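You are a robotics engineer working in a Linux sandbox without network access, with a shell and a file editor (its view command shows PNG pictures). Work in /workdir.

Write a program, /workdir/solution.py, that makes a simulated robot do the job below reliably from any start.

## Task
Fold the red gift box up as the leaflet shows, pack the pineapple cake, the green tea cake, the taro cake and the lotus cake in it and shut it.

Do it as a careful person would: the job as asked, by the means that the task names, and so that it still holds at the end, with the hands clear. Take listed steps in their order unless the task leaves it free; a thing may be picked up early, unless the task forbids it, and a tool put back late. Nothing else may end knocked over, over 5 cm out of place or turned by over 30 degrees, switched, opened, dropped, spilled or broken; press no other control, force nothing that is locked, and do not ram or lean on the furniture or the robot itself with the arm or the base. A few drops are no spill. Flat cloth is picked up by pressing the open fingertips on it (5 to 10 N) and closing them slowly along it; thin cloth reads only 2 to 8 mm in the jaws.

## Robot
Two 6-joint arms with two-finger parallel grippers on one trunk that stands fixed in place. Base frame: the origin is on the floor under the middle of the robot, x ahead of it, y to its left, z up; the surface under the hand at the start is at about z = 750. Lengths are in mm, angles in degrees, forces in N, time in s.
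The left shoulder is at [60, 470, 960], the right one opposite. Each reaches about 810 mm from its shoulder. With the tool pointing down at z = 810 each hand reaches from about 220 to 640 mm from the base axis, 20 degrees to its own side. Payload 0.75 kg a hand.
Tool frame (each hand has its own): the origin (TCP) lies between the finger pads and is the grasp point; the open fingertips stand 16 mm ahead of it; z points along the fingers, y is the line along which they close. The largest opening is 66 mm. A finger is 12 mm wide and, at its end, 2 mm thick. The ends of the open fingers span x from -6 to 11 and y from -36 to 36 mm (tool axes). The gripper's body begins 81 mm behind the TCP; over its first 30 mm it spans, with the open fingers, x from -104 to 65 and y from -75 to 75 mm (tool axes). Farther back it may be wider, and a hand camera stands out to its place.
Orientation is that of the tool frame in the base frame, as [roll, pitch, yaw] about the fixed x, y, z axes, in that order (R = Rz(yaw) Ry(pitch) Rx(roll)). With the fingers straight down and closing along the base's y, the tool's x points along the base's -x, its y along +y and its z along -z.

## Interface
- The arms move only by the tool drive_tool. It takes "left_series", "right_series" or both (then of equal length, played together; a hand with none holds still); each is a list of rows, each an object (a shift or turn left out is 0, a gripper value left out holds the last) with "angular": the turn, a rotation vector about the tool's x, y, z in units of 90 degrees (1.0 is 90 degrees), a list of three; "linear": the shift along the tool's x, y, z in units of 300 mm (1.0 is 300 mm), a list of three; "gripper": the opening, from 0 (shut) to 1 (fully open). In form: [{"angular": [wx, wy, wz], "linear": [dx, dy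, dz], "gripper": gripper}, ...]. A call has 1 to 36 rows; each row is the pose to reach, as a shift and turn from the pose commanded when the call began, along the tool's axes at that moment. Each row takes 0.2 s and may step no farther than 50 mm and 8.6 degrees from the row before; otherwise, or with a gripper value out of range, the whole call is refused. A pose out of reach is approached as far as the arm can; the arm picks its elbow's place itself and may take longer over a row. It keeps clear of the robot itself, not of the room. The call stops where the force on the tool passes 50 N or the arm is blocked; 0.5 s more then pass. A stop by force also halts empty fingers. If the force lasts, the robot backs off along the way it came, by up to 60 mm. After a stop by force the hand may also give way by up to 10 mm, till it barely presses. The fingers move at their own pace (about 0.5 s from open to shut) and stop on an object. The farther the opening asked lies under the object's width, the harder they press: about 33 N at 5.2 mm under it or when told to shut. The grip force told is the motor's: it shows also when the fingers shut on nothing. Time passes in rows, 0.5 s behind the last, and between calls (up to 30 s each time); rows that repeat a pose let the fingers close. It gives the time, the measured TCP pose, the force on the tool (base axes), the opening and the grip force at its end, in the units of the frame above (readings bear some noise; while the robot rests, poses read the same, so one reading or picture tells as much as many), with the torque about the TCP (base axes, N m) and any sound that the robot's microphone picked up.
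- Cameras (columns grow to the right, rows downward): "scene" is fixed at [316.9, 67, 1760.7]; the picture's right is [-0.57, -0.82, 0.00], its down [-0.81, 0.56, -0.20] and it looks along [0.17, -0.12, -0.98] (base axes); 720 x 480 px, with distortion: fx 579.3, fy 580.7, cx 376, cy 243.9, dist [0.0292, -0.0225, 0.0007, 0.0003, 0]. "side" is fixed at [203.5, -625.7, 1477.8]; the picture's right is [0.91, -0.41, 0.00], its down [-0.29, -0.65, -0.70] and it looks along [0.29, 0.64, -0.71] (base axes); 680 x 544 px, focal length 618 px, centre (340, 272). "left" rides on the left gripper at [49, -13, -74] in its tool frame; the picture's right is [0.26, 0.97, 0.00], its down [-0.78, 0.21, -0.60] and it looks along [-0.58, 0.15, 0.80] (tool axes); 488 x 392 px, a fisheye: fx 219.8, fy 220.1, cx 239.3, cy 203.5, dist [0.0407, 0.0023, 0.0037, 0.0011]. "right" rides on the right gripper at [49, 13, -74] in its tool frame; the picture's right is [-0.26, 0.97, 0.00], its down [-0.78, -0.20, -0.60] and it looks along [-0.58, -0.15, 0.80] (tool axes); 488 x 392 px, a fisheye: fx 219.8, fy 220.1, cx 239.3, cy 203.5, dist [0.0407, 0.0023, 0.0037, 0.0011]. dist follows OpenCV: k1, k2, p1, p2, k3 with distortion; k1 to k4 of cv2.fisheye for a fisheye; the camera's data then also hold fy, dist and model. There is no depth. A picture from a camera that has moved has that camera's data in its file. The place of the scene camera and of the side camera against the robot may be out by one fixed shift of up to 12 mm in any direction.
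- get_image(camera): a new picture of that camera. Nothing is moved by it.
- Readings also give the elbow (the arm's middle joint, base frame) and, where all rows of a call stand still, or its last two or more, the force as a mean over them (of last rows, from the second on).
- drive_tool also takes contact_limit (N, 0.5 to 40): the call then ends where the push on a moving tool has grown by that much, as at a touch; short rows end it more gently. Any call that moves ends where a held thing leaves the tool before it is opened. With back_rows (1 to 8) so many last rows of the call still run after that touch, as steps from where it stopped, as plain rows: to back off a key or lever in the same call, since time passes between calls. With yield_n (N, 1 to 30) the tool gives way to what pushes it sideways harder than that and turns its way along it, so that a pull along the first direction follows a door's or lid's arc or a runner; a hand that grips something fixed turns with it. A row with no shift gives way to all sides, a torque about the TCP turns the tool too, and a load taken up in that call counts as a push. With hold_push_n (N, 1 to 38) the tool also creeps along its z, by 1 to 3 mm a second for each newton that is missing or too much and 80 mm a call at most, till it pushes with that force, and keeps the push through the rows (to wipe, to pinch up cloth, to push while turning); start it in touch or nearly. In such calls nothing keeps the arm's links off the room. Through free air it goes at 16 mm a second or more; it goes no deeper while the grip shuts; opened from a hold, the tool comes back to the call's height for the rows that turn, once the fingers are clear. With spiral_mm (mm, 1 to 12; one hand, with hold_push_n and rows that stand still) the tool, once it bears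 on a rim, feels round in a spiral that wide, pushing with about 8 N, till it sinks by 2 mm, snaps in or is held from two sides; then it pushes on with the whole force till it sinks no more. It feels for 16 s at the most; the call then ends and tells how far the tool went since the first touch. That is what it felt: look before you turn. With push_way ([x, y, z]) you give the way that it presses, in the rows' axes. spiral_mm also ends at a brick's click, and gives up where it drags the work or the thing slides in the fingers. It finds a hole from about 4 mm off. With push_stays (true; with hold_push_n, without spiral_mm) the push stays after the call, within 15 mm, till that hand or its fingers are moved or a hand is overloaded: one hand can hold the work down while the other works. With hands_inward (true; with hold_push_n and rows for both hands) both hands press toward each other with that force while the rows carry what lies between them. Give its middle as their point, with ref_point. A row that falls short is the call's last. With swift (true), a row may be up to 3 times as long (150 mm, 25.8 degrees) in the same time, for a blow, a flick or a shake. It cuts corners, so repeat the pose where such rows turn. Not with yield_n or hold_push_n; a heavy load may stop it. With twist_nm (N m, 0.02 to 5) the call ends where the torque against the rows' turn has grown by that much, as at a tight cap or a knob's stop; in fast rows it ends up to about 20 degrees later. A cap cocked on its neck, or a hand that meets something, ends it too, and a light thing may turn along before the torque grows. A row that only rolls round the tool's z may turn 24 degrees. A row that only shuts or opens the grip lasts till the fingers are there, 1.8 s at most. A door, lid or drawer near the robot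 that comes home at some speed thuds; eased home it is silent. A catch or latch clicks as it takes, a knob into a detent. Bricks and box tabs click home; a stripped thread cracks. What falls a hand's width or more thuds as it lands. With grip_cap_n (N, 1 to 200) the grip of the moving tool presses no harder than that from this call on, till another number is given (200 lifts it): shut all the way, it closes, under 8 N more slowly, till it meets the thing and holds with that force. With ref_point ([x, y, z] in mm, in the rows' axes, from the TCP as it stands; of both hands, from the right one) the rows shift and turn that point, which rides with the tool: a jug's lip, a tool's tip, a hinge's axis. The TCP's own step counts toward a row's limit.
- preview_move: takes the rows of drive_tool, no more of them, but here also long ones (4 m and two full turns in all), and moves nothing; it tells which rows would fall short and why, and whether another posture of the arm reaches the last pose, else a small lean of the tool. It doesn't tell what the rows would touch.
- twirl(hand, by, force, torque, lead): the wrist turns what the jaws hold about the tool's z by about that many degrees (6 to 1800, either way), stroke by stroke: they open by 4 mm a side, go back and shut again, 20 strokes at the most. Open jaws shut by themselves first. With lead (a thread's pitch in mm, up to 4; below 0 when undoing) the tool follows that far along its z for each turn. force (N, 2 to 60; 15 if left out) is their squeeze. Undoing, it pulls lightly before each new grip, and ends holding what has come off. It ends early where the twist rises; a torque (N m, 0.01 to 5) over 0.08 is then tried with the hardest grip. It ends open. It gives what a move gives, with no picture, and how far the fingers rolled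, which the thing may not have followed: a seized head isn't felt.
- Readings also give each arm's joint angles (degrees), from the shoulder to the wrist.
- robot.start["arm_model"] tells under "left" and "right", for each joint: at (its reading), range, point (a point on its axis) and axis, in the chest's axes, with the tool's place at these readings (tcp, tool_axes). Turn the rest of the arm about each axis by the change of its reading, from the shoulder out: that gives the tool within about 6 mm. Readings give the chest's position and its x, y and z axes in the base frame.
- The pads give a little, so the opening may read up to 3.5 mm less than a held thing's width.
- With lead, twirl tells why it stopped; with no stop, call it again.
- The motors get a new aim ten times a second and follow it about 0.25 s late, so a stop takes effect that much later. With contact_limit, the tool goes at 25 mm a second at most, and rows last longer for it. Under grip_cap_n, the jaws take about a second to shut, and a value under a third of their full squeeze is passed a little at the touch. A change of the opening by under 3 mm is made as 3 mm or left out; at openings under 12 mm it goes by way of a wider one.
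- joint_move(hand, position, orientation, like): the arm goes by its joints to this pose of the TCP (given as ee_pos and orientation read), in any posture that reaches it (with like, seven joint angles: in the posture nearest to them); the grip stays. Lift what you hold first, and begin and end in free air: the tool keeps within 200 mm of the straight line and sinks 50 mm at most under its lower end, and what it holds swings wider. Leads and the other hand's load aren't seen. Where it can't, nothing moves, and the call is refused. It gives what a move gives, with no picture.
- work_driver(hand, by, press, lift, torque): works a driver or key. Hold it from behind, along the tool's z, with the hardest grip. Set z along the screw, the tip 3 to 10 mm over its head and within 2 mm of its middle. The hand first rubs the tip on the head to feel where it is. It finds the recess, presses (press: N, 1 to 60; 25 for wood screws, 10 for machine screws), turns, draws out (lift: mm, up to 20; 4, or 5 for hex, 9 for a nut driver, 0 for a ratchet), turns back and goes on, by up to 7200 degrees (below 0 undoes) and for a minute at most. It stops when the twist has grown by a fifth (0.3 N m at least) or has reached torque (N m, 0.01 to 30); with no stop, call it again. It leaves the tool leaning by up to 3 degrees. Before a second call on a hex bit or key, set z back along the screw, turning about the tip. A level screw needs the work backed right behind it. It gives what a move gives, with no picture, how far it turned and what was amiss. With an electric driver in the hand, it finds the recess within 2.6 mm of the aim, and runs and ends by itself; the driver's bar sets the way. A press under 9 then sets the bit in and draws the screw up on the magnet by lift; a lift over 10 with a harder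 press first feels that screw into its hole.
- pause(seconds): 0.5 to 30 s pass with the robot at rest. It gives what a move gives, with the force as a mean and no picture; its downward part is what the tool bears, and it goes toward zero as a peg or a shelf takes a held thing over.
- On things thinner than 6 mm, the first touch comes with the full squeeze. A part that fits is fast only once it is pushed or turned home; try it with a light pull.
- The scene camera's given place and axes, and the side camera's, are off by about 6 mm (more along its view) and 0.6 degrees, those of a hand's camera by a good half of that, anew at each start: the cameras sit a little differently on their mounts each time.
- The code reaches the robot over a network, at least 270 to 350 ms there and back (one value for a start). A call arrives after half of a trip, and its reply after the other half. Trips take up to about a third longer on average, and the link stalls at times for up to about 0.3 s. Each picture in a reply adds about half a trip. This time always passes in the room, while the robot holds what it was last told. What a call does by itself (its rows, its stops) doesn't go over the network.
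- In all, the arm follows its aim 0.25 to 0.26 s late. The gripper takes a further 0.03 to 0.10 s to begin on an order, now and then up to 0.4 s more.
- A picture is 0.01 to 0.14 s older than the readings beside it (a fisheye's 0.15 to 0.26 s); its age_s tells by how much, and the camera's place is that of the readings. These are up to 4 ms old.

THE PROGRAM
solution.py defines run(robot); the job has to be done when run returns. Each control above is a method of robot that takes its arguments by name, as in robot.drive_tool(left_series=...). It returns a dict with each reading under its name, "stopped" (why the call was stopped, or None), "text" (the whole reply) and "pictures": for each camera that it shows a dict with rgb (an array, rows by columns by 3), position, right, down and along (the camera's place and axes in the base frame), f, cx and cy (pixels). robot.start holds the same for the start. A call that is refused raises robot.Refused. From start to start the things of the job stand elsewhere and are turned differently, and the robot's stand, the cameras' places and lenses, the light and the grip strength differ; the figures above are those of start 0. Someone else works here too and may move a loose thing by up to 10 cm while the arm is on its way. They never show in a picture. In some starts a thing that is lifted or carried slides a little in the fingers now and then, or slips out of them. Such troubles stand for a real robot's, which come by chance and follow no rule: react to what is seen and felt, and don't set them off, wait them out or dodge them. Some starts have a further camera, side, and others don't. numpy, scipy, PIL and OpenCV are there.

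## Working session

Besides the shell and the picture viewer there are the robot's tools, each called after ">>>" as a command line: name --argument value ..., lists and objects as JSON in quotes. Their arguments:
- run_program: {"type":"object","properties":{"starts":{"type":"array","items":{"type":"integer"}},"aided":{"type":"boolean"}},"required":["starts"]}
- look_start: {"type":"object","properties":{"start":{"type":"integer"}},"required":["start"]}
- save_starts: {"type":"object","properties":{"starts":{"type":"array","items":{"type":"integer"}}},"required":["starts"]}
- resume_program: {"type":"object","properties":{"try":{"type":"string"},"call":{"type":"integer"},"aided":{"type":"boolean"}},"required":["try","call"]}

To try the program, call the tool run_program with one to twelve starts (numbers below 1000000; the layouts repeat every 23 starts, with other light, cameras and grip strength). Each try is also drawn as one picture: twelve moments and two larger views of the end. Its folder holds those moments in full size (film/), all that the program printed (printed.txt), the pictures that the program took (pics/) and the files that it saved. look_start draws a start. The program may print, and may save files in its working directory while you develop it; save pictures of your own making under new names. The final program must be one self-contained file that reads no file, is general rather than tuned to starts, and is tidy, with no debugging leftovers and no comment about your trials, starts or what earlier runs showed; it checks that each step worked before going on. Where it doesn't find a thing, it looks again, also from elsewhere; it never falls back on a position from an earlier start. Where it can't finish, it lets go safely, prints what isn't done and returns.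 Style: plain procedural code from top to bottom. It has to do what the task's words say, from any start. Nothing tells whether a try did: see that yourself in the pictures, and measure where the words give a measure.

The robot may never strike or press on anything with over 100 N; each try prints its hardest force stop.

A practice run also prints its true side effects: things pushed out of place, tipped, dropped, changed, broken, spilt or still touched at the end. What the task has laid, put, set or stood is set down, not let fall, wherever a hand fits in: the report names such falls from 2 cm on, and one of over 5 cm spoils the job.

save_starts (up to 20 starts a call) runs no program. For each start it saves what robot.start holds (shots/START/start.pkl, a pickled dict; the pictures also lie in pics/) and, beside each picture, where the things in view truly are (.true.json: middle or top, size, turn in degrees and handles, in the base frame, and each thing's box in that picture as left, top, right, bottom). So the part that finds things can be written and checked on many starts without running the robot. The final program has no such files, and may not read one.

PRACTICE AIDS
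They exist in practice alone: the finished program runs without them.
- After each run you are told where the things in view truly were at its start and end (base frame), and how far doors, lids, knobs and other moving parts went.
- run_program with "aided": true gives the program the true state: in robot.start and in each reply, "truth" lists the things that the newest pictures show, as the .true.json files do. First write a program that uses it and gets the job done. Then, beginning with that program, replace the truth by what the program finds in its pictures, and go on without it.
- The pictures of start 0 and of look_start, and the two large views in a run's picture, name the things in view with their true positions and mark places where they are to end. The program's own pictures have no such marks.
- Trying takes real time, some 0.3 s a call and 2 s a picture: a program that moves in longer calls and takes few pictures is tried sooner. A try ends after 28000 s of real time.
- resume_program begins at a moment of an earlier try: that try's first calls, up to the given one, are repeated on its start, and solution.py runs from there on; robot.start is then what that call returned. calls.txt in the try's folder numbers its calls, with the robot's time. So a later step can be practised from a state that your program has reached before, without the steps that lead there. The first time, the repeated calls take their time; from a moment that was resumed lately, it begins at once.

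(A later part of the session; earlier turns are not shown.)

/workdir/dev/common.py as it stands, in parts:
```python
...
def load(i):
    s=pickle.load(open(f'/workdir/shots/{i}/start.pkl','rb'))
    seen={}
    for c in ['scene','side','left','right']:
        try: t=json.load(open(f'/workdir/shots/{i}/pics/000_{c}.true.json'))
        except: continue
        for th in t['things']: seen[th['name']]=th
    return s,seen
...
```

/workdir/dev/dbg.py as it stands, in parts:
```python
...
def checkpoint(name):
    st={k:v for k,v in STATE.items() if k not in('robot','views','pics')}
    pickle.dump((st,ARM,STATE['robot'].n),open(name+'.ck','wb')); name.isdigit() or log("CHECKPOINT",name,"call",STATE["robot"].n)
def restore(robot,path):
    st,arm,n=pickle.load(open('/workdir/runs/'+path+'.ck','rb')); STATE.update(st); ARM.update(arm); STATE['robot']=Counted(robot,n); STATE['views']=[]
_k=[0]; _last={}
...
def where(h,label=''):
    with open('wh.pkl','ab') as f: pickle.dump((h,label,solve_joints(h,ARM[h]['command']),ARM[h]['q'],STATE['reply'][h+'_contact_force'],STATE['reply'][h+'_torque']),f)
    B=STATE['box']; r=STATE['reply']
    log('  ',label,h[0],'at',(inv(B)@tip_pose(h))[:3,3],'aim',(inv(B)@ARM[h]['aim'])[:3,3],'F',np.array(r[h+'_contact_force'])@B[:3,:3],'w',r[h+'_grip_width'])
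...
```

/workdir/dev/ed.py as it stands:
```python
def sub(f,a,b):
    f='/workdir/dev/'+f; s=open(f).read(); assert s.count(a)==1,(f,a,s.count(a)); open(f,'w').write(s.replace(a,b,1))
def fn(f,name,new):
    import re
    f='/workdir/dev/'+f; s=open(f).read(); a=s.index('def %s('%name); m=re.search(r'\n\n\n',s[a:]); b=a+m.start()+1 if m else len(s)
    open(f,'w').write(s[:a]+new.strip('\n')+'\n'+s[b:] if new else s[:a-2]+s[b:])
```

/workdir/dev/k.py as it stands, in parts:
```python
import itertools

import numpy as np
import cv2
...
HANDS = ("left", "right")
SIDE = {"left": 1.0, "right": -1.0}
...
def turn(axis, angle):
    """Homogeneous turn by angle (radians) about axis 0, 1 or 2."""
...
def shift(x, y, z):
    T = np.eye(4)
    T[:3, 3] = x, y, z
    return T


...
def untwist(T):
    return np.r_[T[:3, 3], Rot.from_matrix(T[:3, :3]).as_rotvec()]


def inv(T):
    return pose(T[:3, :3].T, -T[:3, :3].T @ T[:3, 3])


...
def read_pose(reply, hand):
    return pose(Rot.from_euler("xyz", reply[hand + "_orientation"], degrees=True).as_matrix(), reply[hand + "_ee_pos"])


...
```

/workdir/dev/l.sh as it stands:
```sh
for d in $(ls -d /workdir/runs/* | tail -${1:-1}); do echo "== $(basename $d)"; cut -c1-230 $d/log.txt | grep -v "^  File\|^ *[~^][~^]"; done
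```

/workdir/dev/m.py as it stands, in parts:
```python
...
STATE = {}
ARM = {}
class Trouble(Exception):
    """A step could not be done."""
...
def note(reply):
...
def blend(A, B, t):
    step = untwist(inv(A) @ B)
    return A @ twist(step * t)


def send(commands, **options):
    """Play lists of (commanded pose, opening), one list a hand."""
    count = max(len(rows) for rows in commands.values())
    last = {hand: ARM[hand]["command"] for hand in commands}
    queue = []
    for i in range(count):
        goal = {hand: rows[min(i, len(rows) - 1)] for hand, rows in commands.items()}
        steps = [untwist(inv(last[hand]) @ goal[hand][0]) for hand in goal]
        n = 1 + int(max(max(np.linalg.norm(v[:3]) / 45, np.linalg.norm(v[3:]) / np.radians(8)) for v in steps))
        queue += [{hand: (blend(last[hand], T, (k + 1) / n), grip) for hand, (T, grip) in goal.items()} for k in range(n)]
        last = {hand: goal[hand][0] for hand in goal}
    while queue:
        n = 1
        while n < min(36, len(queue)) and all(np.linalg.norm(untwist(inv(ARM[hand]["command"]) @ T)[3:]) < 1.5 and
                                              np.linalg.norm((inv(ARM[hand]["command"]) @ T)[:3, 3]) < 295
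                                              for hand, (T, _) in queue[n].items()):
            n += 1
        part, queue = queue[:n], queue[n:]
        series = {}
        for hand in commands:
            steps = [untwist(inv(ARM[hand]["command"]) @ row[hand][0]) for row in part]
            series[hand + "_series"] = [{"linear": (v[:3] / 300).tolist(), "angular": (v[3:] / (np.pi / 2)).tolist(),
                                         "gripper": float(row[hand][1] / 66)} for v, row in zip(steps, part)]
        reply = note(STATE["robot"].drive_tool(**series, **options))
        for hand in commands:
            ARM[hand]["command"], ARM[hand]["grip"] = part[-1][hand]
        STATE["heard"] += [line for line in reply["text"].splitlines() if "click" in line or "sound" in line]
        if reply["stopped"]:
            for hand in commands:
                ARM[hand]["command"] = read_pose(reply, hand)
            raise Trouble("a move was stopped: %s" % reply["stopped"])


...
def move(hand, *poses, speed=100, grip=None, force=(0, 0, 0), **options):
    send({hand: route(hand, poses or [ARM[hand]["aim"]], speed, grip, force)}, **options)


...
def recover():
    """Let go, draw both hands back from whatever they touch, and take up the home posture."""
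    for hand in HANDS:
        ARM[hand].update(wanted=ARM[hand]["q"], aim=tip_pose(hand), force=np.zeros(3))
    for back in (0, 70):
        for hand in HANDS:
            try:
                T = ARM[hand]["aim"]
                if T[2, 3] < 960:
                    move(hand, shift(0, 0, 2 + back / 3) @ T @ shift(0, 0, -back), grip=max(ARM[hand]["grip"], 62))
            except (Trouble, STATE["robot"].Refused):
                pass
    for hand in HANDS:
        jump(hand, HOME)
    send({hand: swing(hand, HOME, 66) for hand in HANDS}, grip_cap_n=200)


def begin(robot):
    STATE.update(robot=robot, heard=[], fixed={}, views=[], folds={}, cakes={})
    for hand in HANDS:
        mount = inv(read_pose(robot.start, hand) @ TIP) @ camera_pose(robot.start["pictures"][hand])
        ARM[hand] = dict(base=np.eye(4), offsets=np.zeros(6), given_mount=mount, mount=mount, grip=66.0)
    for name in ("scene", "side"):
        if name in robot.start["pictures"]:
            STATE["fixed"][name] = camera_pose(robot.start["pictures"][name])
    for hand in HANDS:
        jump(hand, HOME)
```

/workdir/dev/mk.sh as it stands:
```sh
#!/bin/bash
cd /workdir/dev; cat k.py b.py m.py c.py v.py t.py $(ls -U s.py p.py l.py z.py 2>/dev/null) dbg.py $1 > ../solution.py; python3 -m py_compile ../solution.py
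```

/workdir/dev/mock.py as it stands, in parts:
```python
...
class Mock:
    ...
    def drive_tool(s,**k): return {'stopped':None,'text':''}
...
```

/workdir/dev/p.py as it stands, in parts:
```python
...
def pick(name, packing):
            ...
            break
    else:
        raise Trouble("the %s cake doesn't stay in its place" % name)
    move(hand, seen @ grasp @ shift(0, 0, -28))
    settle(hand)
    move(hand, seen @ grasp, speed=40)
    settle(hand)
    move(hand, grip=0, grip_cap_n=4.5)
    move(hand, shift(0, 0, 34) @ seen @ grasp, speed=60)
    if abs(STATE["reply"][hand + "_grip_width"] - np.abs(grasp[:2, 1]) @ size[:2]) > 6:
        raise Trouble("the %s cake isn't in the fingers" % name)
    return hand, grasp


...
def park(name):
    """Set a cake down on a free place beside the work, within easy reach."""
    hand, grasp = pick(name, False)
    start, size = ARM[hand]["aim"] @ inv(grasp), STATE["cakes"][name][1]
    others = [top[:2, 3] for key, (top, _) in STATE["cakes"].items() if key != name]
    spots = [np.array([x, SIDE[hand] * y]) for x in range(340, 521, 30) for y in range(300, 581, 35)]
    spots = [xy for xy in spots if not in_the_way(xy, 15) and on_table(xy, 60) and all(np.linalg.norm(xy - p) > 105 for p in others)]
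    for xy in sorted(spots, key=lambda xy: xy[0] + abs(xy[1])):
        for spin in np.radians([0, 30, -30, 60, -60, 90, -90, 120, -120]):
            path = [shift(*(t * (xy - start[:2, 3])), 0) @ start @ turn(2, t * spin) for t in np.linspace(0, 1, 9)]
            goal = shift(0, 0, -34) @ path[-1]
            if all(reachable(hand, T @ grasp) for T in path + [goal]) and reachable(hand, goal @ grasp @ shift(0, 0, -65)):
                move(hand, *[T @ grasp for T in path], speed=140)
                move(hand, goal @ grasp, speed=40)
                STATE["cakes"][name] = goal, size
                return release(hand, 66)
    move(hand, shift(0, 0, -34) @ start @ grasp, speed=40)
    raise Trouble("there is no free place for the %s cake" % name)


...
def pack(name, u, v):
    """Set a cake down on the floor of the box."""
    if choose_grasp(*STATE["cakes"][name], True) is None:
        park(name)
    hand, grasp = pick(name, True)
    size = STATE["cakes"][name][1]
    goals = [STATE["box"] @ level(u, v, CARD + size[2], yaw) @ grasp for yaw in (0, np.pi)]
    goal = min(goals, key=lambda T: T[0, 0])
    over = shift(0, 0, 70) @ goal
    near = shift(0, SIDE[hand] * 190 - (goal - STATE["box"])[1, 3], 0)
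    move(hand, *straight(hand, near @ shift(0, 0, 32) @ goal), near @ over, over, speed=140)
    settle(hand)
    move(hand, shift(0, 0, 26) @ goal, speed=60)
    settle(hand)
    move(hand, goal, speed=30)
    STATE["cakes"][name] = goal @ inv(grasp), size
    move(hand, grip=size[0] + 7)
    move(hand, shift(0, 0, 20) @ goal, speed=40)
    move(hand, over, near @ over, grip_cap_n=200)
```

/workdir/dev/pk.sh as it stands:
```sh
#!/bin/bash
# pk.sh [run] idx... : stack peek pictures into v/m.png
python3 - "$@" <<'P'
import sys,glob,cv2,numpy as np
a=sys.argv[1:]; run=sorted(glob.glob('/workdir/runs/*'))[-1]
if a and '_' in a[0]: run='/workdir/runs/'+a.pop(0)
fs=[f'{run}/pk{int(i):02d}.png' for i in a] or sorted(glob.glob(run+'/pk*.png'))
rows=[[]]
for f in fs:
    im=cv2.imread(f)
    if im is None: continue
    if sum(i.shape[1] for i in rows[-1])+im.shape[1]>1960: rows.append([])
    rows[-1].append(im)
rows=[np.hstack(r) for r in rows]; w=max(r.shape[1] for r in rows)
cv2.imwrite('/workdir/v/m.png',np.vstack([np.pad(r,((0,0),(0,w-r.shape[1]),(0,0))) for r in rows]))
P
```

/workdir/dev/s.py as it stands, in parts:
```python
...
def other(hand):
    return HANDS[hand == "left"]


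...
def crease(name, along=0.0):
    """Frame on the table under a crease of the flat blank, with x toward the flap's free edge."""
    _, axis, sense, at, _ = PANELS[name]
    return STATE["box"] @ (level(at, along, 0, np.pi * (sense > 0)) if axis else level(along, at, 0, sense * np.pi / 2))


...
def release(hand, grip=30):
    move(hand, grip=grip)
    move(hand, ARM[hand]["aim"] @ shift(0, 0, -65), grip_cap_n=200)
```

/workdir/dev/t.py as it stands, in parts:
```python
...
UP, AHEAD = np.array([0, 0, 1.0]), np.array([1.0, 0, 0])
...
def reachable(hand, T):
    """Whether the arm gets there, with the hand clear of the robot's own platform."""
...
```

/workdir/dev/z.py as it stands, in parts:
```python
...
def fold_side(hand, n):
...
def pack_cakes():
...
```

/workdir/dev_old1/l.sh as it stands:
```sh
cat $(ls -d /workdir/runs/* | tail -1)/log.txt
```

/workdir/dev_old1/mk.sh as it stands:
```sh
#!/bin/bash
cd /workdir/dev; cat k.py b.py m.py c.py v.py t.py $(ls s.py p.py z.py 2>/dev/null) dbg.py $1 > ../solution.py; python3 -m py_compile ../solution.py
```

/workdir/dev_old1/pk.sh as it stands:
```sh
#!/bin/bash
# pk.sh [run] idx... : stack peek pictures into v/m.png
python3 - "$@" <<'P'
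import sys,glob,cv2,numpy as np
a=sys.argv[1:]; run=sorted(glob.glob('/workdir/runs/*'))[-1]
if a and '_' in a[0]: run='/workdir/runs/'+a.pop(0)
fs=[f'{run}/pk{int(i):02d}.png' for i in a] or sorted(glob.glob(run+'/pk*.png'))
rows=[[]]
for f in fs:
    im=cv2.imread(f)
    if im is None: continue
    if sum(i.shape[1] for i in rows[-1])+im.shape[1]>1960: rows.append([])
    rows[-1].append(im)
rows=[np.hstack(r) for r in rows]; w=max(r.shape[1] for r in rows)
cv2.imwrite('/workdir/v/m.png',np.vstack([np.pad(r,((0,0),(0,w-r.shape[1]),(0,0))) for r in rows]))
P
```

```bash
cd /workdir; sed -i 's/ | grep.*; done/ | grep -v "^  File\\|^ *[~^][~^]"; done/' dev/l.sh; dev/l.sh; dev/pk.sh 2 3 4 8 9 10 11 12
```

```text
== 044_start21
    l at [212.6   0.9  79.6] aim [213.3   0.   80. ] F [2.6 4.3 1.8] w 0.0
#0 t: back=90 bear-=88 fear-=79 front=81 inner+=27 | box 405 0 748 92 t0
    l at [212.3   1.9  17. ] aim [213.3   0.   18. ] F [0.6 1.7 1.6] w 0.0
#1 t: outer+=2 | box 405 0 748 92 t0
    l at [76.4  0.7 26.6] aim [83.8  0.  18.8] F [1.6 3.3 7.2] w 25.4
#2 t: bear+=90 fear+=90 inner+=129 outer+=90 top+=19 | box 406 0 748 92 t0
    l at [81.6  0.8 24.9] aim [83.8  0.  18.8] F [ 7.6  7.  10.5] w 14.6
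#3 t: inner+=124 top+=44 | box 406 -1 748 92 t0
    l at [83.2 -1.5 24.5] aim [83.8  0.  18.8] F [ 4.8  3.6 10.9] w 9.6
#4 t: top+=54 | box 407 -1 748 91 t0
    r at [-88.6  23.5  17. ] aim [-85.  22.  24.] F [-3.1  1.5 -0.8] w 29.8
#5 t: inner+=122 top+=57 | box 408 -3 750 91 t1
    r at [-86.5  21.1  88.5] aim [-85.  22.  89.] F [-0.3 -0.9 -4. ] w 29.8
#6 t:  | box 408 -4 750 91 t1
    r at [-162.4   25.7  195.5] aim [-161.8   26.2  195.4] F [ 2.1 -4.6 -3. ] w 65.8
#7 t: lid=-44 | box 408 -4 750 91 t1
    l at [84.5 -2.7 23. ] aim [89.   0.  16.8] F [ 8.1  5.6 18.6] w 15.1
#8 t: inner+=105 top+=76 | box 408 -4 748 91 t0
    l at [83.4 -1.3 23. ] aim [83.8  0.  18.8] F [-5.5 -5.   0.5] w 8.2
#9 t: front=82 inner+=122 top+=58 | box 407 -3 751 91 t2
    l at [82.8 -1.7 22.9] aim [83.8  0.  18.8] F [-4.1 -2.8  0.8] w 45.1
#10 t: back=82 inner+=96 outer+=87 top+=51 | box 407 2 748 92 t0
    l at [83.9 -0.  83.7] aim [83.8  0.  83.8] F [-1.5 -1.  -3.6] w 45.4
#11 t: bear+=88 fear+=88 inner+=82 outer+=81 top+=44 | box 420 13 787 89 t26[ WARN:0@0.055] global loadsave.cpp:275 findDecoder imread_('/workdir/runs/044_start21/pk12.png'): can't open/read file: check file path/integrity
```

```bash
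cd /workdir/dev; python3 - <<'E'
from ed import *
fn('s.py','latch_side','''
def latch_side(hand, n):
    """Tip the squeezed side wall inward, so that its top comes down and the tabs go into the floor."""
    T, corner = ARM[hand]["aim"], crease("outer" + n) @ shift(0, 0, 54)
    path = [corner @ turn(1, -a) @ shift(-22 * np.sin(a), 0, 0) @ inv(corner) @ T for a in np.radians(range(0, 36, 5))]
    STATE["heard"] = []
    for k in range(2, len(path)):
        move(hand, path[k], speed=20, force=-14 * UP)
        if STATE["heard"]:
            break
    move(hand, *path[k::-1], speed=50)
    move(hand, shift(*(12 * corner[:3, 0])) @ T, speed=12, grip=66)
    release(hand, 66)
''')
E
cat > e13.py <<'E'
def main(robot):
    restore(robot,'043_start21/318')
    STATE['folds'].update({'top+':0,'inner+':27})
    global latch_side
    _r=latch_side
    def latch_side(*a):
        STATE.update(talk=36,cams=['scene',a[0]]); _r(*a); STATE.update(talk=0)
    for h,n in zip(HANDS,'+-'): fold_side(h,n)
    checkpoint('built')
    pack_cakes()
    checkpoint('packed')
E
./mk.sh e13.py
```

```text
(no output)
```

>>> resume_program --try "043_start21" --call 318 --aided true

```text
start 21: the program ran to its end; ended at 988 s after 289 calls; force stops 0; side effects: none; picture: runs/045_start21/film.png
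truly, at the start (base frame, mm): red gift box middle [356.0, 37.0, 748.0], turned -89.0 degrees; pineapple cake middle [311.0, 292.0, 757.0], turned -75.0 degrees; red gift box inside top [360.0, 37.0, 749.0], turned -89.0 degrees; green tea cake middle [508.0, 267.0, 757.0], turned 103.0 degrees; taro cake middle [426.0, -216.0, 757.0], turned -149.0 degrees; lotus cake middle [440.0, -312.0, 757.0], turned -125.0 degrees; red gift box right inner wall middle [360.0, -137.0, 748.0], turned to 0.0 degrees (shut 90.0, open 0.0); red gift box right wall top middle [359.0, -108.0, 748.0], turned to 0.0 degrees (shut 90.0, open 0.0); red gift box right outer wall middle [359.0, -78.0, 748.0], turned to -0.0 degrees (shut 90.0, open 0.0); red gift box right front ear middle [280.0, -73.0, 748.0], turned to -0.0 degrees (shut 90.0, open 0.0); red gift box right back ear middle [438.0, -70.0, 748.0], turned to 0.0 degrees (shut 90.0, open 0.0); red gift box front wall middle [276.0, 35.0, 748.0], turned to 0.0 degrees (shut 90.0, open 0.0); red gift box left front ear middle [275.0, 144.0, 748.0], turned to -0.0 degrees (shut 90.0, open 0.0); red gift box left outer wall middle [354.0, 152.0, 748.0], turned to -0.0 degrees (shut 90.0, open 0.0); red gift box left wall top middle [353.0, 182.0, 748.0], turned to 0.0 degrees (shut 90.0, open 0.0); red gift box left inner wall middle [353.0, 211.0, 748.0], turned to 0.0 degrees (shut 90.0, open 0.0)
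truly, at the end (base frame, mm): red gift box middle [434.0, 12.0, 748.0], turned 78.0 degrees; pineapple cake middle [334.0, 336.0, 757.0], turned -75.0 degrees; red gift box inside top [430.0, 13.0, 749.0], turned 78.0 degrees; green tea cake middle [454.0, 339.0, 757.0], turned 103.0 degrees; taro cake middle [343.0, -369.0, 757.0], turned -148.0 degrees; lotus cake middle [440.0, -312.0, 757.0], turned -125.0 degrees; red gift box right lid wing middle [340.0, 131.0, 823.0], turned to 1.0 degrees (shut 90.0, open 0.0); red gift box right inner wall middle [464.0, 152.0, 789.0], turned to 74.2 degrees (shut 90.0, open 0.0); red gift box right back ear middle [414.0, 105.0, 779.0], turned to 85.8 degrees (shut 90.0, open 0.0); red gift box right wall top middle [464.0, 152.0, 762.0], turned to 8.6 degrees (shut 90.0, open 0.0); red gift box left inner wall middle [398.0, -158.0, 748.0], turned to 0.0 degrees (shut 90.0, open 0.0); red gift box left front ear middle [450.0, -85.0, 776.0], turned to 71.8 degrees (shut 90.0, open 0.0); red gift box lid middle [321.0, 36.0, 823.0], turned to -46.0 degrees (shut 90.0, open 0.0); red gift box left lid wing middle [300.0, -58.0, 823.0], turned to 1.0 degrees (shut 90.0, open 0.0); red gift box right outer wall middle [458.0, 124.0, 754.0], turned to 14.2 degrees (shut 90.0, open 0.0); red gift box left wall top middle [404.0, -129.0, 748.0], turned to 0.1 degrees (shut 90.0, open 0.0)
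truly, parts that move: red gift box right inner wall turns from 90 (shut) to 0 (open) degrees: 0 at the start, 0 to 154.1 on the way, 74.2 at the end; red gift box right wall top turns from 90 (shut) to 0 (open) degrees: 0 at the start, 0 to 25.9 on the way, 8.6 at the end; red gift box right outer wall turns from 90 (shut) to 0 (open) degrees: -0 at the start, -0 to 90.5 on the way, 14.2 at the end; red gift box right front ear turns from 90 (shut) to 0 (open) degrees: -0 at the start, -0 to 92.5 on the way, 78.6 at the end; red gift box right back ear turns from 90 (shut) to 0 (open) degrees: 0 at the start, 0 to 119.9 on the way, 85.8 at the end; red gift box front wall turns from 90 (shut) to 0 (open) degrees: 0 at the start, 0 to 89 on the way, 80.6 at the end; red gift box left front ear turns from 90 (shut) to 0 (open) degrees: -0 at the start, -0 to 90.6 on the way, 71.8 at the end; red gift box left outer wall turns from 90 (shut) to 0 (open) degrees: -0 at the start, -0 to 0.8 on the way, 0.3 at the end
work_side: a move was stopped: stopped in row 36 (left hand): the held thing left the tool; the commanded pose is now the measured one
work_side: a place is out of the left hand's reach [ 52.8  67.7  32.2 -11.9  94.   48.4]
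work_side: a place is out of the left hand's reach [ 51.8  67.3  32.7 -11.   92.5  47.7]
work_side: a place is out of the left hand's reach [ 50.8  67.1  33.6 -15.4  89.2  32.4]
EXC
```

```bash
cd /workdir; dev/l.sh
```

```text
== 045_start21
>> 318 work_side left +
   ! 336 stopped in row 36 (left hand): the held thing left the tool; the commanded pose is now the measured one
TROUBLE a move was stopped: stopped in row 36 (left hand): the held thing left the tool; the commanded pose is now the measured one ['work_side:1298', 'roll_side:925', 'roll:916', 'send:1385', 'send:352']
#0 trouble: bear+=90 bear-=90 fear+=90 fear-=79 inner+=128 outer+=90 top+=24 | box 406 -2 748 91 t0
look 0.74 (0s) box [414.8 -24.  746.5] 85.0 moved [-20.8  -7.2  -6.1] back=72 bear+=93 bear-=91 fear+=81 fear-=78 front=80 inner+=82 lid=-44 outer+=50
#1 look: bear+=86 inner+=72 top+=9 | box 414 -21 748 86 t0
>> 353 work_side left +
    l at [88.5  3.1  8.9] aim [86.2  0.  17.9] F [7.1 6.7 7.3] w 0.0
#2 t: back=82 bear+=114 fear+=86 front=81 inner+=154 lid=-45 outer+=21 top+=26 | box 415 -26 748 85 t0
    l at [88.1  3.3  9.2] aim [87.5 -0.  17.3] F [5.7 5.2 5.9] w 0.0
#3 t: bear+=120 fear+=90 outer+=24 | box 415 -26 748 85 t0
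TROUBLE a place is out of the left hand's reach [ 52.8  67.7  32.2 -11.9  94.   48.4] ['work_side:1301', 'latch_side:1427', 'latch_side:942', 'move:374', 'route:369', 'command_for:309', 'joints_for:284']
#4 trouble:  | box 415 -26 748 85 t0
    l at [88.2  0.6 16.4] aim [88.1  3.3 11.2] F [-9.3 -9.4 -1.2] w 61.7
#5 t: back=75 bear+=86 bear-=88 fear+=83 inner+=142 outer+=17 top+=16 | box 420 -20 748 86 t0
    r at [-163.6    9.6  198.3] aim [-163.3    9.6  197.7] F [ 1.9 -4.3 -2.6] w 65.8
#6 t:  | box 420 -20 748 86 t0
    r at [-228.2    9.5  247.1] aim [-228.6    9.2  248.1] F [ 1.3  0.3 -3.1] w 65.8
#7 t:  | box 420 -20 748 86 t0
    l at [425.1  21.7 303.7] aim [425.4  21.7 306.4] F [-1.2 -4.   2. ] w 65.5
    r at [-384.4  -35.5  296.7] aim [-383.8  -36.7  303.9] F [ 0.5  0.1 -3.1] w 65.8
#8 t: inner+=93 outer+=30 top+=12 | box 421 -20 748 86 t0
    l at [166.2  33.9 192.1] aim [166.2  33.8 193.2] F [ 0.1 -0.3  3.2] w 65.5
    r at [-163.3    8.9  194.7] aim [-163.7    8.8  195.4] F [-0.1 -0.7  2.5] w 65.8
#9 t:  | box 421 -20 748 86 t0
look 0.75 (0s) box [421.7 -23.2 746.5] 85.1 moved [ 1.5 -6.8  0.1] back=75 bear+=95 bear-=91 fear+=82 fear-=78 front=80 inner+=105 lid=-45 outer+=32
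#10 look:  | box 421 -20 748 86 t0
>> 410 work_side left +
    r at [-85.  -34.9  88.3] aim [-85.  -36.1  88.2] F [-6.5  8.3 -0.2] w 29.8
#11 t:  | box 421 -20 748 86 t0
    r at [-84.1 -26.9  29.6] aim [-85.  -26.2  29. ] F [ 1.  -2.2  1.3] w 29.8
#12 t:  | box 421 -20 748 86 t0
    r at [-84.9 -26.2  28.3] aim [-85.  -26.2  29. ] F [ 6.8 -6.9 -2.5] w 29.8
#13 t:  | box 421 -20 748 86 t0
    r at [-85.2 -25.6  26.9] aim [-85.  -26.2  29. ] F [ 8.  -8.2  0.7] w 1.9
#14 t: fear-=86 | box 420 -18 748 86 t0
    r at [-87.  -21.   22.2] aim [-85. -22.  24.] F [ 6.8 -6.4 -0.1] w 1.9
#15 t: front=88 | box 421 -19 748 85 t0
    r at [-86.8 -20.9  21.6] aim [-85. -22.  24.] F [ 7.2 -5.9 -3.8] w 29.8
#16 t: fear-=79 front=81 | box 421 -19 748 85 t0
    r at [-86.6 -20.6  85.8] aim [-85. -22.  89.] F [ 0.7  0.3 -4.1] w 29.8
#17 t:  | box 421 -19 748 85 t0
    r at [-86.1  43.8  89.3] aim [-85.   44.2  89.4] F [ 7.  -4.  -2.3] w 29.8
#18 t:  | box 421 -19 748 85 t0
    r at [-85.2  28.4  31.6] aim [-85.   28.8  31.4] F [-5.3  3.4  1.4] w 29.8
#19 t:  | box 421 -19 748 85 t0
    r at [-84.6  26.9  31.5] aim [-85.   28.8  31.4] F [-2.8  2.6  1.2] w 1.9
#20 t: bear-=94 | box 420 -22 748 87 t0
    r at [-85.7  22.4  23.5] aim [-85.  22.  24.] F [-4.3  4.3  1.2] w 1.9
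#21 t: back=89 | box 418 -22 748 87 t0
    r at [-85.9  22.3  23.2] aim [-85.  22.  24.] F [-2.9  1.7 11.9] w 1.9
#22 t:  | box 418 -22 748 87 t0
    l at [212.2   0.9  79.7] aim [213.3   0.   80. ] F [1.7 5.  0.6] w 0.0
#23 t:  | box 418 -22 748 87 t0
    l at [212.8   2.6  16.8] aim [213.3   0.   18. ] F [1.  3.1 1.9] w 0.0
#24 t:  | box 417 -22 748 87 t0
    l at [87.2 -3.5 20.6] aim [83.8  0.  18.8] F [5.  4.7 2.1] w 23.5
#25 t: fear+=81 inner+=148 outer+=12 top+=18 | box 420 -25 748 85 t0
    l at [87.5 -2.6 19.1] aim [83.8  0.  18.8] F [6.5 5.5 2.3] w 11.3
#26 t: fear+=84 outer+=17 | box 419 -25 748 85 t0
    l at [86.6 -2.4 19.3] aim [83.8  0.  18.8] F [5.8 5.5 0.7] w 1.7
#27 t: back=91 bear+=82 inner+=142 outer+=11 top+=16 | box 419 -25 748 85 t0
    r at [-88.1  23.1  17.9] aim [-85.  22.  24.] F [-2.2  1.6 -1.9] w 29.8
#28 t: bear-=88 inner+=138 | box 418 -26 748 85 t0
    r at [-86.2  21.5  89. ] aim [-85.  22.  89.] F [ 1.2 -0.6 -3.6] w 29.8
#29 t: front=78 inner+=134 | box 418 -26 748 85 t0
    r at [-163.3    8.9  195.3] aim [-163.6    9.1  195.4] F [ 2.4 -5.9 -2.6] w 65.8
#30 t: bear+=84 inner+=107 outer+=15 top+=12 | box 415 -25 748 83 t0
    l at [88.  -2.8 19.1] aim [86.2 -0.  17.9] F [ 7.2  7.4 15.8] w 2.4
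#31 t: bear+=81 fear+=80 inner+=92 | box 416 -26 748 83 t0
    l at [89.3 -4.5 19.2] aim [87.5 -0.  17.3] F [ 6.9  5.1 14.5] w 3.6
#32 t: bear+=79 outer+=9 | box 416 -26 748 82 t0
TROUBLE a place is out of the left hand's reach [ 51.8  67.3  32.7 -11.   92.5  47.7] ['work_side:1301', 'latch_side:1427', 'latch_side:942', 'move:374', 'route:369', 'command_for:309', 'joints_for:284']
#33 trouble: fear+=78 | box 416 -26 748 82 t0
    l at [88.2 -4.5 23.5] aim [89.3 -4.5 21.2] F [-3.8 -4.2 -1.7] w 61.9
#34 t: back=76 fear+=74 front=80 inner+=66 outer+=2 top+=7 | box 398 -50 748 70 t0
    r at [-164.2    8.4  196.4] aim [-163.4    8.8  197.3] F [ 0.9 -2.4 -3.2] w 65.8
#35 t:  | box 398 -50 748 71 t0
    r at [-229.     8.8  248. ] aim [-228.7    8.2  247.9] F [ 0.6 -0.1 -3.4] w 65.8
#36 t:  | box 398 -49 748 71 t0
    l at [424.   27.4 302.4] aim [424.   27.7 306.4] F [-0.2 -3.6  0.2] w 65.8
    r at [-385.8  -28.8  296.3] aim [-385.3  -29.1  303.9] F [ 0.1 -0.8 -3. ] w 65.8
#37 t: inner+=74 outer+=14 | box 424 -5 748 71 t0
    l at [166.9  35.1 192.7] aim [166.3  33.5 193.2] F [-0.2 -1.1  1.9] w 65.8
    r at [-163.5    9.7  194.8] aim [-163.6    9.1  195.4] F [-0.5 -1.3  1.9] w 65.8
#38 t:  | box 424 -5 748 71 t0
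look 0.77 (0s) box [424.8  -8.6 746.5] 70.0 moved [ 14.8  -1.8 -15.1] back=74 bear+=86 bear-=91 fear+=81 fear-=80 front=82 inner+=83 lid=-46 outer+=14
#39 look:  | box 424 -5 748 71 t0
>> 505 work_side left +
    r at [-86.  -33.3  87.9] aim [-85.  -33.6  87.6] F [-7.8  3.   0. ] w 29.8
#40 t: back=74 | box 424 -5 748 71 t0
    r at [-84.6 -26.   30. ] aim [-85.  -25.4  28.2] F [ 1.1 -0.9  2.5] w 29.8
#41 t:  | box 424 -5 748 71 t0
    r at [-87.  -23.8  24.9] aim [-85.  -25.4  28.2] F [-4.6  2.1  1. ] w 29.8
#42 t:  | box 424 -5 748 71 t0
    r at [-83.7 -24.7  28.8] aim [-85.  -25.4  28.2] F [ 3.3 -1.6 -3.4] w 29.8
#43 t:  | box 424 -5 748 71 t0
    r at [-85.5 -26.   27.3] aim [-85.  -25.4  28.2] F [-7.5  4.8  1.1] w 29.8
#44 t:  | box 424 -5 748 71 t0
    r at [-85.6 -26.2  27.3] aim [-85.  -25.4  28.2] F [-5.   3.   0.8] w 1.9
#45 t: back=72 fear-=71 | box 421 4 748 73 t0
    r at [-85.  -23.1  23.2] aim [-85. -22.  24.] F [ 8.5 -3.6 -0.7] w 1.9
#46 t: front=88 | box 422 5 748 72 t0
    r at [-85.1 -21.6  23.1] aim [-85. -22.  24.] F [ 8.3 -4.5 -3.7] w 29.8
#47 t: front=81 | box 422 5 748 72 t0
    r at [-85.5 -21.6  85.6] aim [-85. -22.  89.] F [-0.6 -0.9 -3.4] w 29.8
#48 t:  | box 422 5 748 72 t0
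    r at [-85.1  45.7  90. ] aim [-85.   45.9  89.6] F [ 8.9 -1.3 -2.4] w 29.8
#49 t:  | box 422 5 748 72 t0
    r at [-85.1  29.1  32.7] aim [-85.   29.4  31.9] F [ 1.  -0.2  2.8] w 29.8
#50 t:  | box 422 5 748 72 t0
    r at [-85.5  28.7  32.4] aim [-85.   29.4  31.9] F [-0.8  0.1  4.1] w 1.9
#51 t: bear-=105 | box 416 -10 748 76 t0
    r at [-86.3  21.5  24.8] aim [-85.  22.  24.] F [-6.4  1.8  4.8] w 1.9
#52 t: back=87 | box 415 -10 749 76 t1
    r at [-86.   21.4  24.3] aim [-85.  22.  24.] F [ 1.7 -0.3 12.8] w 1.9
#53 t:  | box 415 -10 748 76 t0
    l at [214.    0.6  80.4] aim [213.3   0.   80. ] F [-0.3  6.1  2. ] w 0.0
#54 t: bear-=104 | box 415 -10 748 76 t0
    l at [214.    2.1  17.3] aim [213.3   0.   18. ] F [0.1 5.6 2.5] w 0.0
#55 t: top+=9 | box 415 -10 748 76 t0
    l at [89.7 -3.6 20.6] aim [83.8  0.  18.8] F [2.9 5.2 1.9] w 24.7
#56 t: back=88 bear+=86 fear+=82 inner+=148 top+=18 | box 416 -12 748 75 t0
    l at [87.5 -2.1 19.1] aim [83.8  0.  18.8] F [2.1 2.4 1.9] w 11.3
#57 t: outer+=12 | box 416 -11 748 76 t0
    l at [82.3  0.3 18.8] aim [83.8  0.  18.8] F [0.9 0.7 2.2] w 1.9
#58 t: fear+=84 inner+=143 outer+=10 top+=15 | box 415 -11 748 76 t0
    r at [-88.2  21.   17.5] aim [-85.  22.  24.] F [-4.   1.5 -0.5] w 29.8
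#59 t: back=76 bear-=88 | box 415 -11 748 76 t0
    r at [-86.3  21.2  87.8] aim [-85.  22.  89.] F [ 0.1  0.4 -3.3] w 29.8
#60 t:  | box 415 -11 748 76 t0
    r at [-160.4  -34.   196.1] aim [-160.4  -33.8  195.4] F [ 3.2 -4.8 -2.4] w 65.8
#61 t:  | box 415 -11 748 76 t0
    l at [83.1 -1.  17.8] aim [86.2  0.  17.9] F [ 2.1  6.8 12.7] w 3.6
#62 t: fear+=86 inner+=92 outer+=14 top+=12 | box 416 -10 748 75 t0
    l at [85.5 -2.  17.1] aim [87.5  0.  17.3] F [ 4.7  5.5 11.8] w 6.2
#63 t:  | box 416 -10 748 75 t0
TROUBLE a place is out of the left hand's reach [ 50.8  67.1  33.6 -15.4  89.2  32.4] ['work_side:1301', 'latch_side:1427', 'latch_side:942', 'move:374', 'route:369', 'command_for:309', 'joints_for:284']
#64 trouble: front=82 | box 416 -10 748 75 t0
    l at [85.3 -2.1 20.7] aim [85.5 -2.  19.1] F [-4.7 -8.2 -2. ] w 61.9
#65 t: fear+=79 front=81 inner+=75 top+=8 | box 416 -18 748 75 t0
    r at [-160.4  -34.5  198.5] aim [-160.3  -34.5  198.4] F [ 2.6 -3.2 -2.7] w 65.8
#66 t:  | box 416 -18 748 75 t0
    r at [-222.7  -50.   247.8] aim [-223.4  -51.9  248.7] F [ 1.1 -0.8 -3.1] w 65.8
#67 t:  | box 416 -18 748 75 t0
    l at [387.  135.3 303.7] aim [387.4 135.1 306.4] F [ 0.7 -3.1  1.1] w 65.8
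    r at [-380.3 -129.8  297.7] aim [-379.2 -130.6  303.9] F [-0.5 -0.5 -2.4] w 65.8
#68 t:  | box 434 12 748 78 t0
    l at [151.3  76.  192.4] aim [151.8  75.6 193.2] F [-0.2 -0.1  1.5] w 65.8
    r at [-160.7  -34.7  194.8] aim [-160.4  -33.8  195.4] F [ 0.8 -1.   2.2] w 65.8
#69 t:  | box 434 12 748 78 t0
look 0.77 (1s) box [435.6   8.8 746.5] 77.4 moved [20.  -4.2  7.3] back=74 bear+=90 bear-=92 fear+=85 fear-=72 front=82 inner+=84 lid=-47 outer+=14
#70 look:  | box 434 12 748 78 t0
Traceback (most recent call last):
<run_path>.Trouble: a side wall doesn't click in
```

```bash
cd /workdir; python3 - <<'E'
import pickle,numpy as np
np.set_printoptions(precision=1,suppress=True)
for r,k in (('045_start21',0),('044_start21',2)):
    pics,T,S,H,_=pickle.load(open(f'runs/{r}/pk{k:02d}.pkl','rb')); print([(np.linalg.inv(S['box'])@H[h][0])[:3,3] for h in H])
s=pickle.load(open('shots/0/start.pkl','rb')); print(str(s['arm_model']['left'])[:1500])
E
```

```text
[array([76.3, -0.2, 26.7]), array([-86.6,  22.6,  22.9])]
[array([76.4,  0.7, 26.6]), array([-86.2,  22. ,  23.3])]
{'at': [52.56, 19.2, 0.0, 72.23, 0.15, 89.55, 52.26], 'range': [[-175.0, 175.0], [-104.0, 70.0], [0.0, 0.0], [2.0, 178.0], [-175.0, 175.0], [-105.0, 126.0], [-175.0, 175.0]], 'point': [[60.0, 470.0, -48.0], [60.0, 470.0, 0.0], [60.0, 470.0, 0.0], [154.2, 347.0, 263.7], [275.7, 188.3, 258.7], [336.5, 108.9, 256.2], [335.1, 110.1, 151.5]], 'axis': [[0.0, 0.0, -1.0], [0.794, 0.6079, 0.0], [0.0, 0.0, 0.0], [0.794, 0.6079, 0.0], [-0.6077, 0.7938, 0.025], [0.794, 0.6079, -0.0026], [0.0125, -0.0121, 0.9998]], 'slides': [False, False, False, False, False, False, False], 'tcp': [334.0, 111.3, 56.5], 'tool_axes': [[-0.9999, 0.0044, 0.0118], [0.0046, 0.9999, 0.012], [-0.0117, 0.0121, -0.9999]]}
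```

```bash
cd /workdir/dev; python3 - <<'E'
from ed import *
fn('m.py','send','''
def send(commands, **options):
    """Play lists of (commanded pose, opening), one list a hand. Card that gives way in the jaws doesn't end them."""
    count = max(len(rows) for rows in commands.values())
    queue = [{hand: rows[min(i, len(rows) - 1)] for hand, rows in commands.items()} for i in range(count)]
    while queue:
        part, series = [], {hand + "_series": [] for hand in commands}
        last = {hand: ARM[hand]["command"] for hand in commands}
        while queue and len(part) < 36:
            steps = [untwist(inv(last[hand]) @ queue[0][hand][0]) for hand in commands]
            n = 1 + int(max(max(np.linalg.norm(v[:3]) / 45, np.linalg.norm(v[3:]) / np.radians(8)) for v in steps))
            row = {hand: (blend(last[hand], T, 1 / n), grip) for hand, (T, grip) in queue[0].items()}
            ways = {hand: untwist(inv(ARM[hand]["command"]) @ row[hand][0]) / np.repeat([300, np.pi / 2], 3) for hand in commands}
            if max(np.linalg.norm(v.reshape(2, 3), axis=1).max() for v in ways.values()) > 0.97:
                break
            for hand, v in ways.items():
                series[hand + "_series"].append({"linear": v[:3].tolist(), "angular": v[3:].tolist(), "gripper": float(row[hand][1] / 66)})
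                last[hand] = row[hand][0]
            part.append(row)
            queue = queue[n == 1:]
        reply = note(STATE["robot"].drive_tool(**series, **options))
        STATE["heard"] += [line for line in reply["text"].splitlines() if "click" in line]
        for hand in commands:
            ARM[hand]["command"], ARM[hand]["grip"] = part[-1][hand]
        if reply["stopped"]:
            for hand in commands:
                ARM[hand]["command"] = read_pose(reply, hand)
            slip = re.search(r"row (\\d+).*held thing left", reply["stopped"])
            if STATE["carrying"] or not slip:
                raise Trouble(reply["stopped"])
            queue = part[max(1, min(int(slip[1]), len(part) - 1)):] + queue
''')
sub('k.py','import itertools\n','import itertools\nimport re\n')
sub('m.py','cakes={})','cakes={}, carrying=False)')
sub('m.py','''posture."""
    for hand in HANDS:
        ARM[hand].update(wanted''','''posture."""
    STATE["carrying"] = False
    for hand in HANDS:
        ARM[hand].update(wanted''')
sub('p.py','''    move(hand, shift(0, 0, 34) @ seen''','''    STATE["carrying"] = True
    move(hand, shift(0, 0, 34) @ seen''')
sub('p.py','''STATE["cakes"][name] = goal, size''','''STATE["cakes"][name], STATE["carrying"] = (goal, size), False''')
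sub('p.py','''STATE["cakes"][name] = goal @ inv(grasp), size''','''STATE["cakes"][name], STATE["carrying"] = (goal @ inv(grasp), size), False''')
sub('dbg.py',"STATE['views']=[]","STATE['views']=[]; STATE['carrying']=False; STATE['talk']=0")
fn('s.py','latch_side','''
def latch_side(hand, n):
    """Draw the box near by its squeezed side wall, and tip that inward till its top comes down and the tabs click."""
    near = shift(0, 80 * SIDE[hand], 0)
    STATE["box"] = near @ STATE["box"]
    T, corner = near @ ARM[hand]["aim"], crease("outer" + n) @ shift(0, 0, 54)
    move(hand, shift(0, 0, 4) @ T, speed=60)
    path = [corner @ turn(1, -a) @ shift(-22 * np.sin(a), 0, 0) @ inv(corner) @ T for a in np.radians(range(0, 36, 5))]
    for k in range(2, len(path)):
        move(hand, path[k], speed=20, force=-14 * UP)
        if STATE["heard"] or not reachable(hand, path[min(k + 1, len(path) - 1)]):
            break
    move(hand, *path[k::-1], speed=50)
    STATE["box"], T = inv(near) @ STATE["box"], inv(near) @ shift(0, 0, 4) @ T
    move(hand, T, speed=60)
    move(hand, shift(*(12 * corner[:3, 0])) @ T, speed=12, grip=66)
    release(hand, 66)
''')
E
cat > e13.py <<'E'
def main(robot):
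    restore(robot,'043_start21/318')
    STATE['folds'].update({'top+':0,'inner+':27})
    global latch_side, roll
    _r=latch_side; _o=roll
    def latch_side(*a):
        try: STATE.update(talk=36,cams=['scene',a[0]]); _r(*a)
        finally: STATE.update(talk=0)
        assert STATE['heard']
    def roll(*a): where(other(a[0])); _o(*a); where(other(a[0]))
    for h,n in zip(HANDS,'+-'): fold_side(h,n)
    checkpoint('built')
    pack_cakes()
    checkpoint('packed')
E
./mk.sh e13.py
```

```text
(no output)
```

>>> resume_program --try "043_start21" --call 318 --aided true

```text
start 21: the program ran to its end; ended at 920 s after 176 calls; force stops 0; side effects: none; picture: runs/046_start21/film.png
truly, at the start (base frame, mm): red gift box middle [356.0, 37.0, 748.0], turned -89.0 degrees; pineapple cake middle [311.0, 292.0, 757.0], turned -75.0 degrees; red gift box inside top [360.0, 37.0, 749.0], turned -89.0 degrees; green tea cake middle [508.0, 267.0, 757.0], turned 103.0 degrees; taro cake middle [426.0, -216.0, 757.0], turned -149.0 degrees; lotus cake middle [440.0, -312.0, 757.0], turned -125.0 degrees; red gift box right inner wall middle [360.0, -137.0, 748.0], turned to 0.0 degrees (shut 90.0, open 0.0); red gift box right wall top middle [359.0, -108.0, 748.0], turned to 0.0 degrees (shut 90.0, open 0.0); red gift box right outer wall middle [359.0, -78.0, 748.0], turned to -0.0 degrees (shut 90.0, open 0.0); red gift box right front ear middle [280.0, -73.0, 748.0], turned to -0.0 degrees (shut 90.0, open 0.0); red gift box right back ear middle [438.0, -70.0, 748.0], turned to 0.0 degrees (shut 90.0, open 0.0); red gift box front wall middle [276.0, 35.0, 748.0], turned to 0.0 degrees (shut 90.0, open 0.0); red gift box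 left front ear middle [275.0, 144.0, 748.0], turned to -0.0 degrees (shut 90.0, open 0.0); red gift box left outer wall middle [354.0, 152.0, 748.0], turned to -0.0 degrees (shut 90.0, open 0.0); red gift box left wall top middle [353.0, 182.0, 748.0], turned to 0.0 degrees (shut 90.0, open 0.0); red gift box left inner wall middle [353.0, 211.0, 748.0], turned to 0.0 degrees (shut 90.0, open 0.0)
truly, at the end (base frame, mm): red gift box middle [399.0, -30.0, 748.0], turned 91.0 degrees; pineapple cake middle [334.0, 336.0, 757.0], turned -75.0 degrees; red gift box inside top [395.0, -30.0, 749.0], turned 91.0 degrees; green tea cake middle [454.0, 339.0, 757.0], turned 103.0 degrees; taro cake middle [343.0, -369.0, 757.0], turned -148.0 degrees; lotus cake middle [440.0, -312.0, 757.0], turned -125.0 degrees; red gift box front wall middle [458.0, -29.0, 774.0], turned to 79.6 degrees (shut 90.0, open 0.0); red gift box left front ear middle [439.0, -125.0, 776.0], turned to 60.8 degrees (shut 90.0, open 0.0); red gift box left back ear middle [358.0, -116.0, 780.0], turned to 87.7 degrees (shut 90.0, open 0.0); red gift box back wall middle [334.0, -31.0, 772.0], turned to 66.0 degrees (shut 90.0, open 0.0); red gift box right front ear middle [433.0, 61.0, 777.0], turned to 77.1 degrees (shut 90.0, open 0.0); red gift box left outer wall middle [401.0, -145.0, 748.0], turned to 0.7 degrees (shut 90.0, open 0.0); red gift box lid middle [274.0, -32.0, 814.0], turned to -45.6 degrees (shut 90.0, open 0.0); red gift box right back ear middle [353.0, 64.0, 780.0], turned to 66.7 degrees (shut 90.0, open 0.0); red gift box left wall top middle [401.0, -174.0, 750.0], turned to 18.1 degrees (shut 90.0, open 0.0); red gift box left lid wing middle [275.0, -128.0,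 815.0], turned to 1.0 degrees (shut 90.0, open 0.0)
truly, parts that move: red gift box right inner wall turns from 90 (shut) to 0 (open) degrees: 0 at the start, 0 to 127.4 on the way, 71.4 at the end; red gift box right wall top turns from 90 (shut) to 0 (open) degrees: 0 at the start, -0.3 to 81 on the way, 12.4 at the end; red gift box right outer wall turns from 90 (shut) to 0 (open) degrees: -0 at the start, -0.1 to 90.6 on the way, 12.5 at the end; red gift box right front ear turns from 90 (shut) to 0 (open) degrees: -0 at the start, -0 to 90.1 on the way, 77.1 at the end; red gift box right back ear turns from 90 (shut) to 0 (open) degrees: 0 at the start, 0 to 103 on the way, 66.7 at the end; red gift box front wall turns from 90 (shut) to 0 (open) degrees: 0 at the start, 0 to 89.1 on the way, 79.6 at the end; red gift box left front ear turns from 90 (shut) to 0 (open) degrees: -0 at the start, -0 to 89.7 on the way, 60.8 at the end; red gift box left outer wall turns from 90 (shut) to 0 (open) degrees: -0 at the start, -0 to 2.8 on the way, 0.7 at the end
EXC
```

```bash
cd /workdir; dev/l.sh | head -90
```

```text
== 046_start21
>> 318 work_side left +
    r at [-85.9  22.8  23.6] aim [-85.  22.  24.] F [-4.6  3.8 13.7] w 1.9
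   ! 334 stopped in row 36 (left hand): the held thing left the tool; the commanded pose is now the measured one
    r at [-85.7  22.2  23.3] aim [-85.  22.  24.] F [ 1.  -1.2  2. ] w 1.9
    l at [81.2 -3.3 31. ] aim [83.8  0.  22.8] F [-4.1 -5.6 -3. ] w 8.2
#0 t: back=92 bear+=90 bear-=88 fear+=90 front=81 inner+=122 lid=-44 outer+=90 top+=57 | box 408 75 756 91 t2
    l at [82.5 -3.  25.3] aim [86.2 -0.  17.9] F [ 5.7  4.8 12.2] w 9.6
#1 t: inner+=112 top+=68 | box 407 76 748 91 t0
    l at [82.9 -3.9 24.8] aim [87.5  0.  17.3] F [ 5.8  4.5 11.1] w 12.0
#2 t: inner+=105 top+=76 | box 408 76 748 91 t0
   ! 350 heard: click, click
    l at [83.6 -4.8 24.5] aim [89.   0.  16.8] F [ 5.3  3.8 10.5] w 14.9
#3 t: front=83 inner+=100 top+=81 | box 408 75 748 91 t0
    l at [81.  -2.4 28.2] aim [83.8  0.  18.8] F [-4.7 -4.9 -1.3] w 8.2
#4 t: inner+=122 top+=58 | box 407 74 756 91 t4
    l at [79.5 -2.  34.1] aim [83.8 -0.  22.8] F [6.1 4.4 0.3] w 8.2
#5 t:  | box 408 -7 761 92 t3
    l at [89.5 -2.2 34.5] aim [95.8  0.  22.8] F [-5.8 -5.9 -1.4] w 65.8
#6 t: back=83 bear+=88 fear+=88 inner+=82 outer+=82 top+=47 | box 409 9 748 92 t0
    l at [89.5 -2.2 34.5] aim [95.8  0.  22.8] F [-7.2 -5.1 -1.6] w 65.8
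#7 t:  | box 409 9 748 92 t0
    l at [93.3 -4.  98.6] aim [95.8  0.  87.8] F [-0.9 -0.4 -3.2] w 65.8
#8 t: back=76 bear+=86 fear+=79 front=81 inner+=72 outer+=52 top+=44 | box 409 8 748 92 t0
look 0.76 (0s) box [410.7   5.  746.5] 91.5 moved [ 8.3 -3.7  0.4] back=76 bear+=90 bear-=95 fear+=88 fear-=80 front=82 inner+=91 lid=-45 outer+=50 top+=90
#9 look: fear-=79 | box 409 8 748 92 t0
>> 373 work_side right -
look 0.77 (0s) box [404.7  20.6 746.5] 94.9 moved [15.8  5.5  3.4] back=76 bear+=91 bear-=92 fear+=87 fear-=77 front=82 inner+=70 lid=-45 outer+=50 top+=90
#10 look: outer+=50 top+=36 | box 403 23 748 96 t0
>> 391 work_side right -
look 0.76 (0s) box [403.7  28.4 746.5] 96.3 moved [7.8 0.4 1.4] back=75 bear+=92 bear-=92 fear+=86 fear-=76 front=82 inner+=49 inner-=2 lid=-45 outer+=42 top+=89
#11 look: bear+=76 outer+=41 top+=44 | box 402 31 748 97 t0
>> 409 work_side right -
look 0.76 (0s) box [403.5  39.1 746.5] 97.7 moved [10.7 -1.   1.4] back=74 bear+=94 bear-=90 fear+=87 fear-=74 front=82 inner+=29 inner-=16 lid=-44 outer+=42 top+=89
#12 look: top-=16 | box 402 41 748 98 t0
>> 427 work_side right -
    l at [80.8 22.3 30.5] aim [85. 22. 24.] F [ 3.4  2.8 17. ] w 1.9
    l at [80.9 22.3 30.4] aim [85. 22. 24.] F [ 3.4  3.3 17.2] w 1.9
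    r at [-80.4  -5.   36.3] aim [-83.8   0.   22.8] F [ 6.8 -6.8 -2.6] w 0.0
#13 t: back=66 fear+=77 fear-=73 top-=18 | box 399 -30 748 91 t0
    r at [-87.    2.4  17.3] aim [-86.2  -0.   17.9] F [-5.1  4.4  1.1] w 0.0
#14 t: fear-=61 | box 399 -30 748 91 t0
    r at [-86.8   2.2  17.7] aim [-87.5  -0.   17.3] F [-5.5  6.1  2.1] w 0.0
#15 t:  | box 399 -30 748 91 t0
    r at [-87.5   1.6  16.5] aim [-89.   -0.   16.8] F [-6.   6.3  0.6] w 0.0
#16 t:  | box 399 -30 748 91 t0
    r at [-88.8   1.7  16.9] aim [-90.6  -0.   16.2] F [-7.3  5.9  0.6] w 0.0
#17 t:  | box 399 -30 748 91 t0
    r at [-90.1   1.8  15.5] aim [-92.4   0.   15.7] F [-7.4  6.2  1.7] w 0.0
#18 t:  | box 399 -30 748 91 t0
    r at [-91.9   1.2  15.2] aim [-94.4   0.   15.3] F [-7.6  6.6  2. ] w 0.0
#19 t:  | box 399 -30 748 91 t0
    r at [-80.6  -4.   32.3] aim [-83.8  -0.   18.8] F [ 5.5 -6.9 -2.6] w 0.0
#20 t:  | box 399 -30 748 91 t0
    r at [-79.6  -3.2  38.4] aim [-83.8   0.   22.8] F [-6.3  7.7 -0.1] w 0.0
#21 t: bear+=67 outer+=12 | box 399 -30 748 91 t0
    r at [-91.1  -4.2  38. ] aim [-95.8   0.   22.8] F [ 8.2 -8.6 -1.4] w 66.0
#22 t:  | box 399 -30 748 91 t0
    r at [-91.2  -4.2  37.9] aim [-95.8   0.   22.8] F [ 8.2 -9.7 -1.8] w 66.0
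#23 t:  | box 399 -30 748 91 t0
    r at [-93.2  -2.4 101.9] aim [-95.8   0.   87.8] F [ 0.9 -0.3 -3.9] w 66.0
#24 t:  | box 399 -30 748 91 t0
TROUBLE  ['work_side:1307', 'latch_side:1435']
#25 trouble:  | box 399 -30 748 91 t0
Traceback (most recent call last):
AssertionError
```

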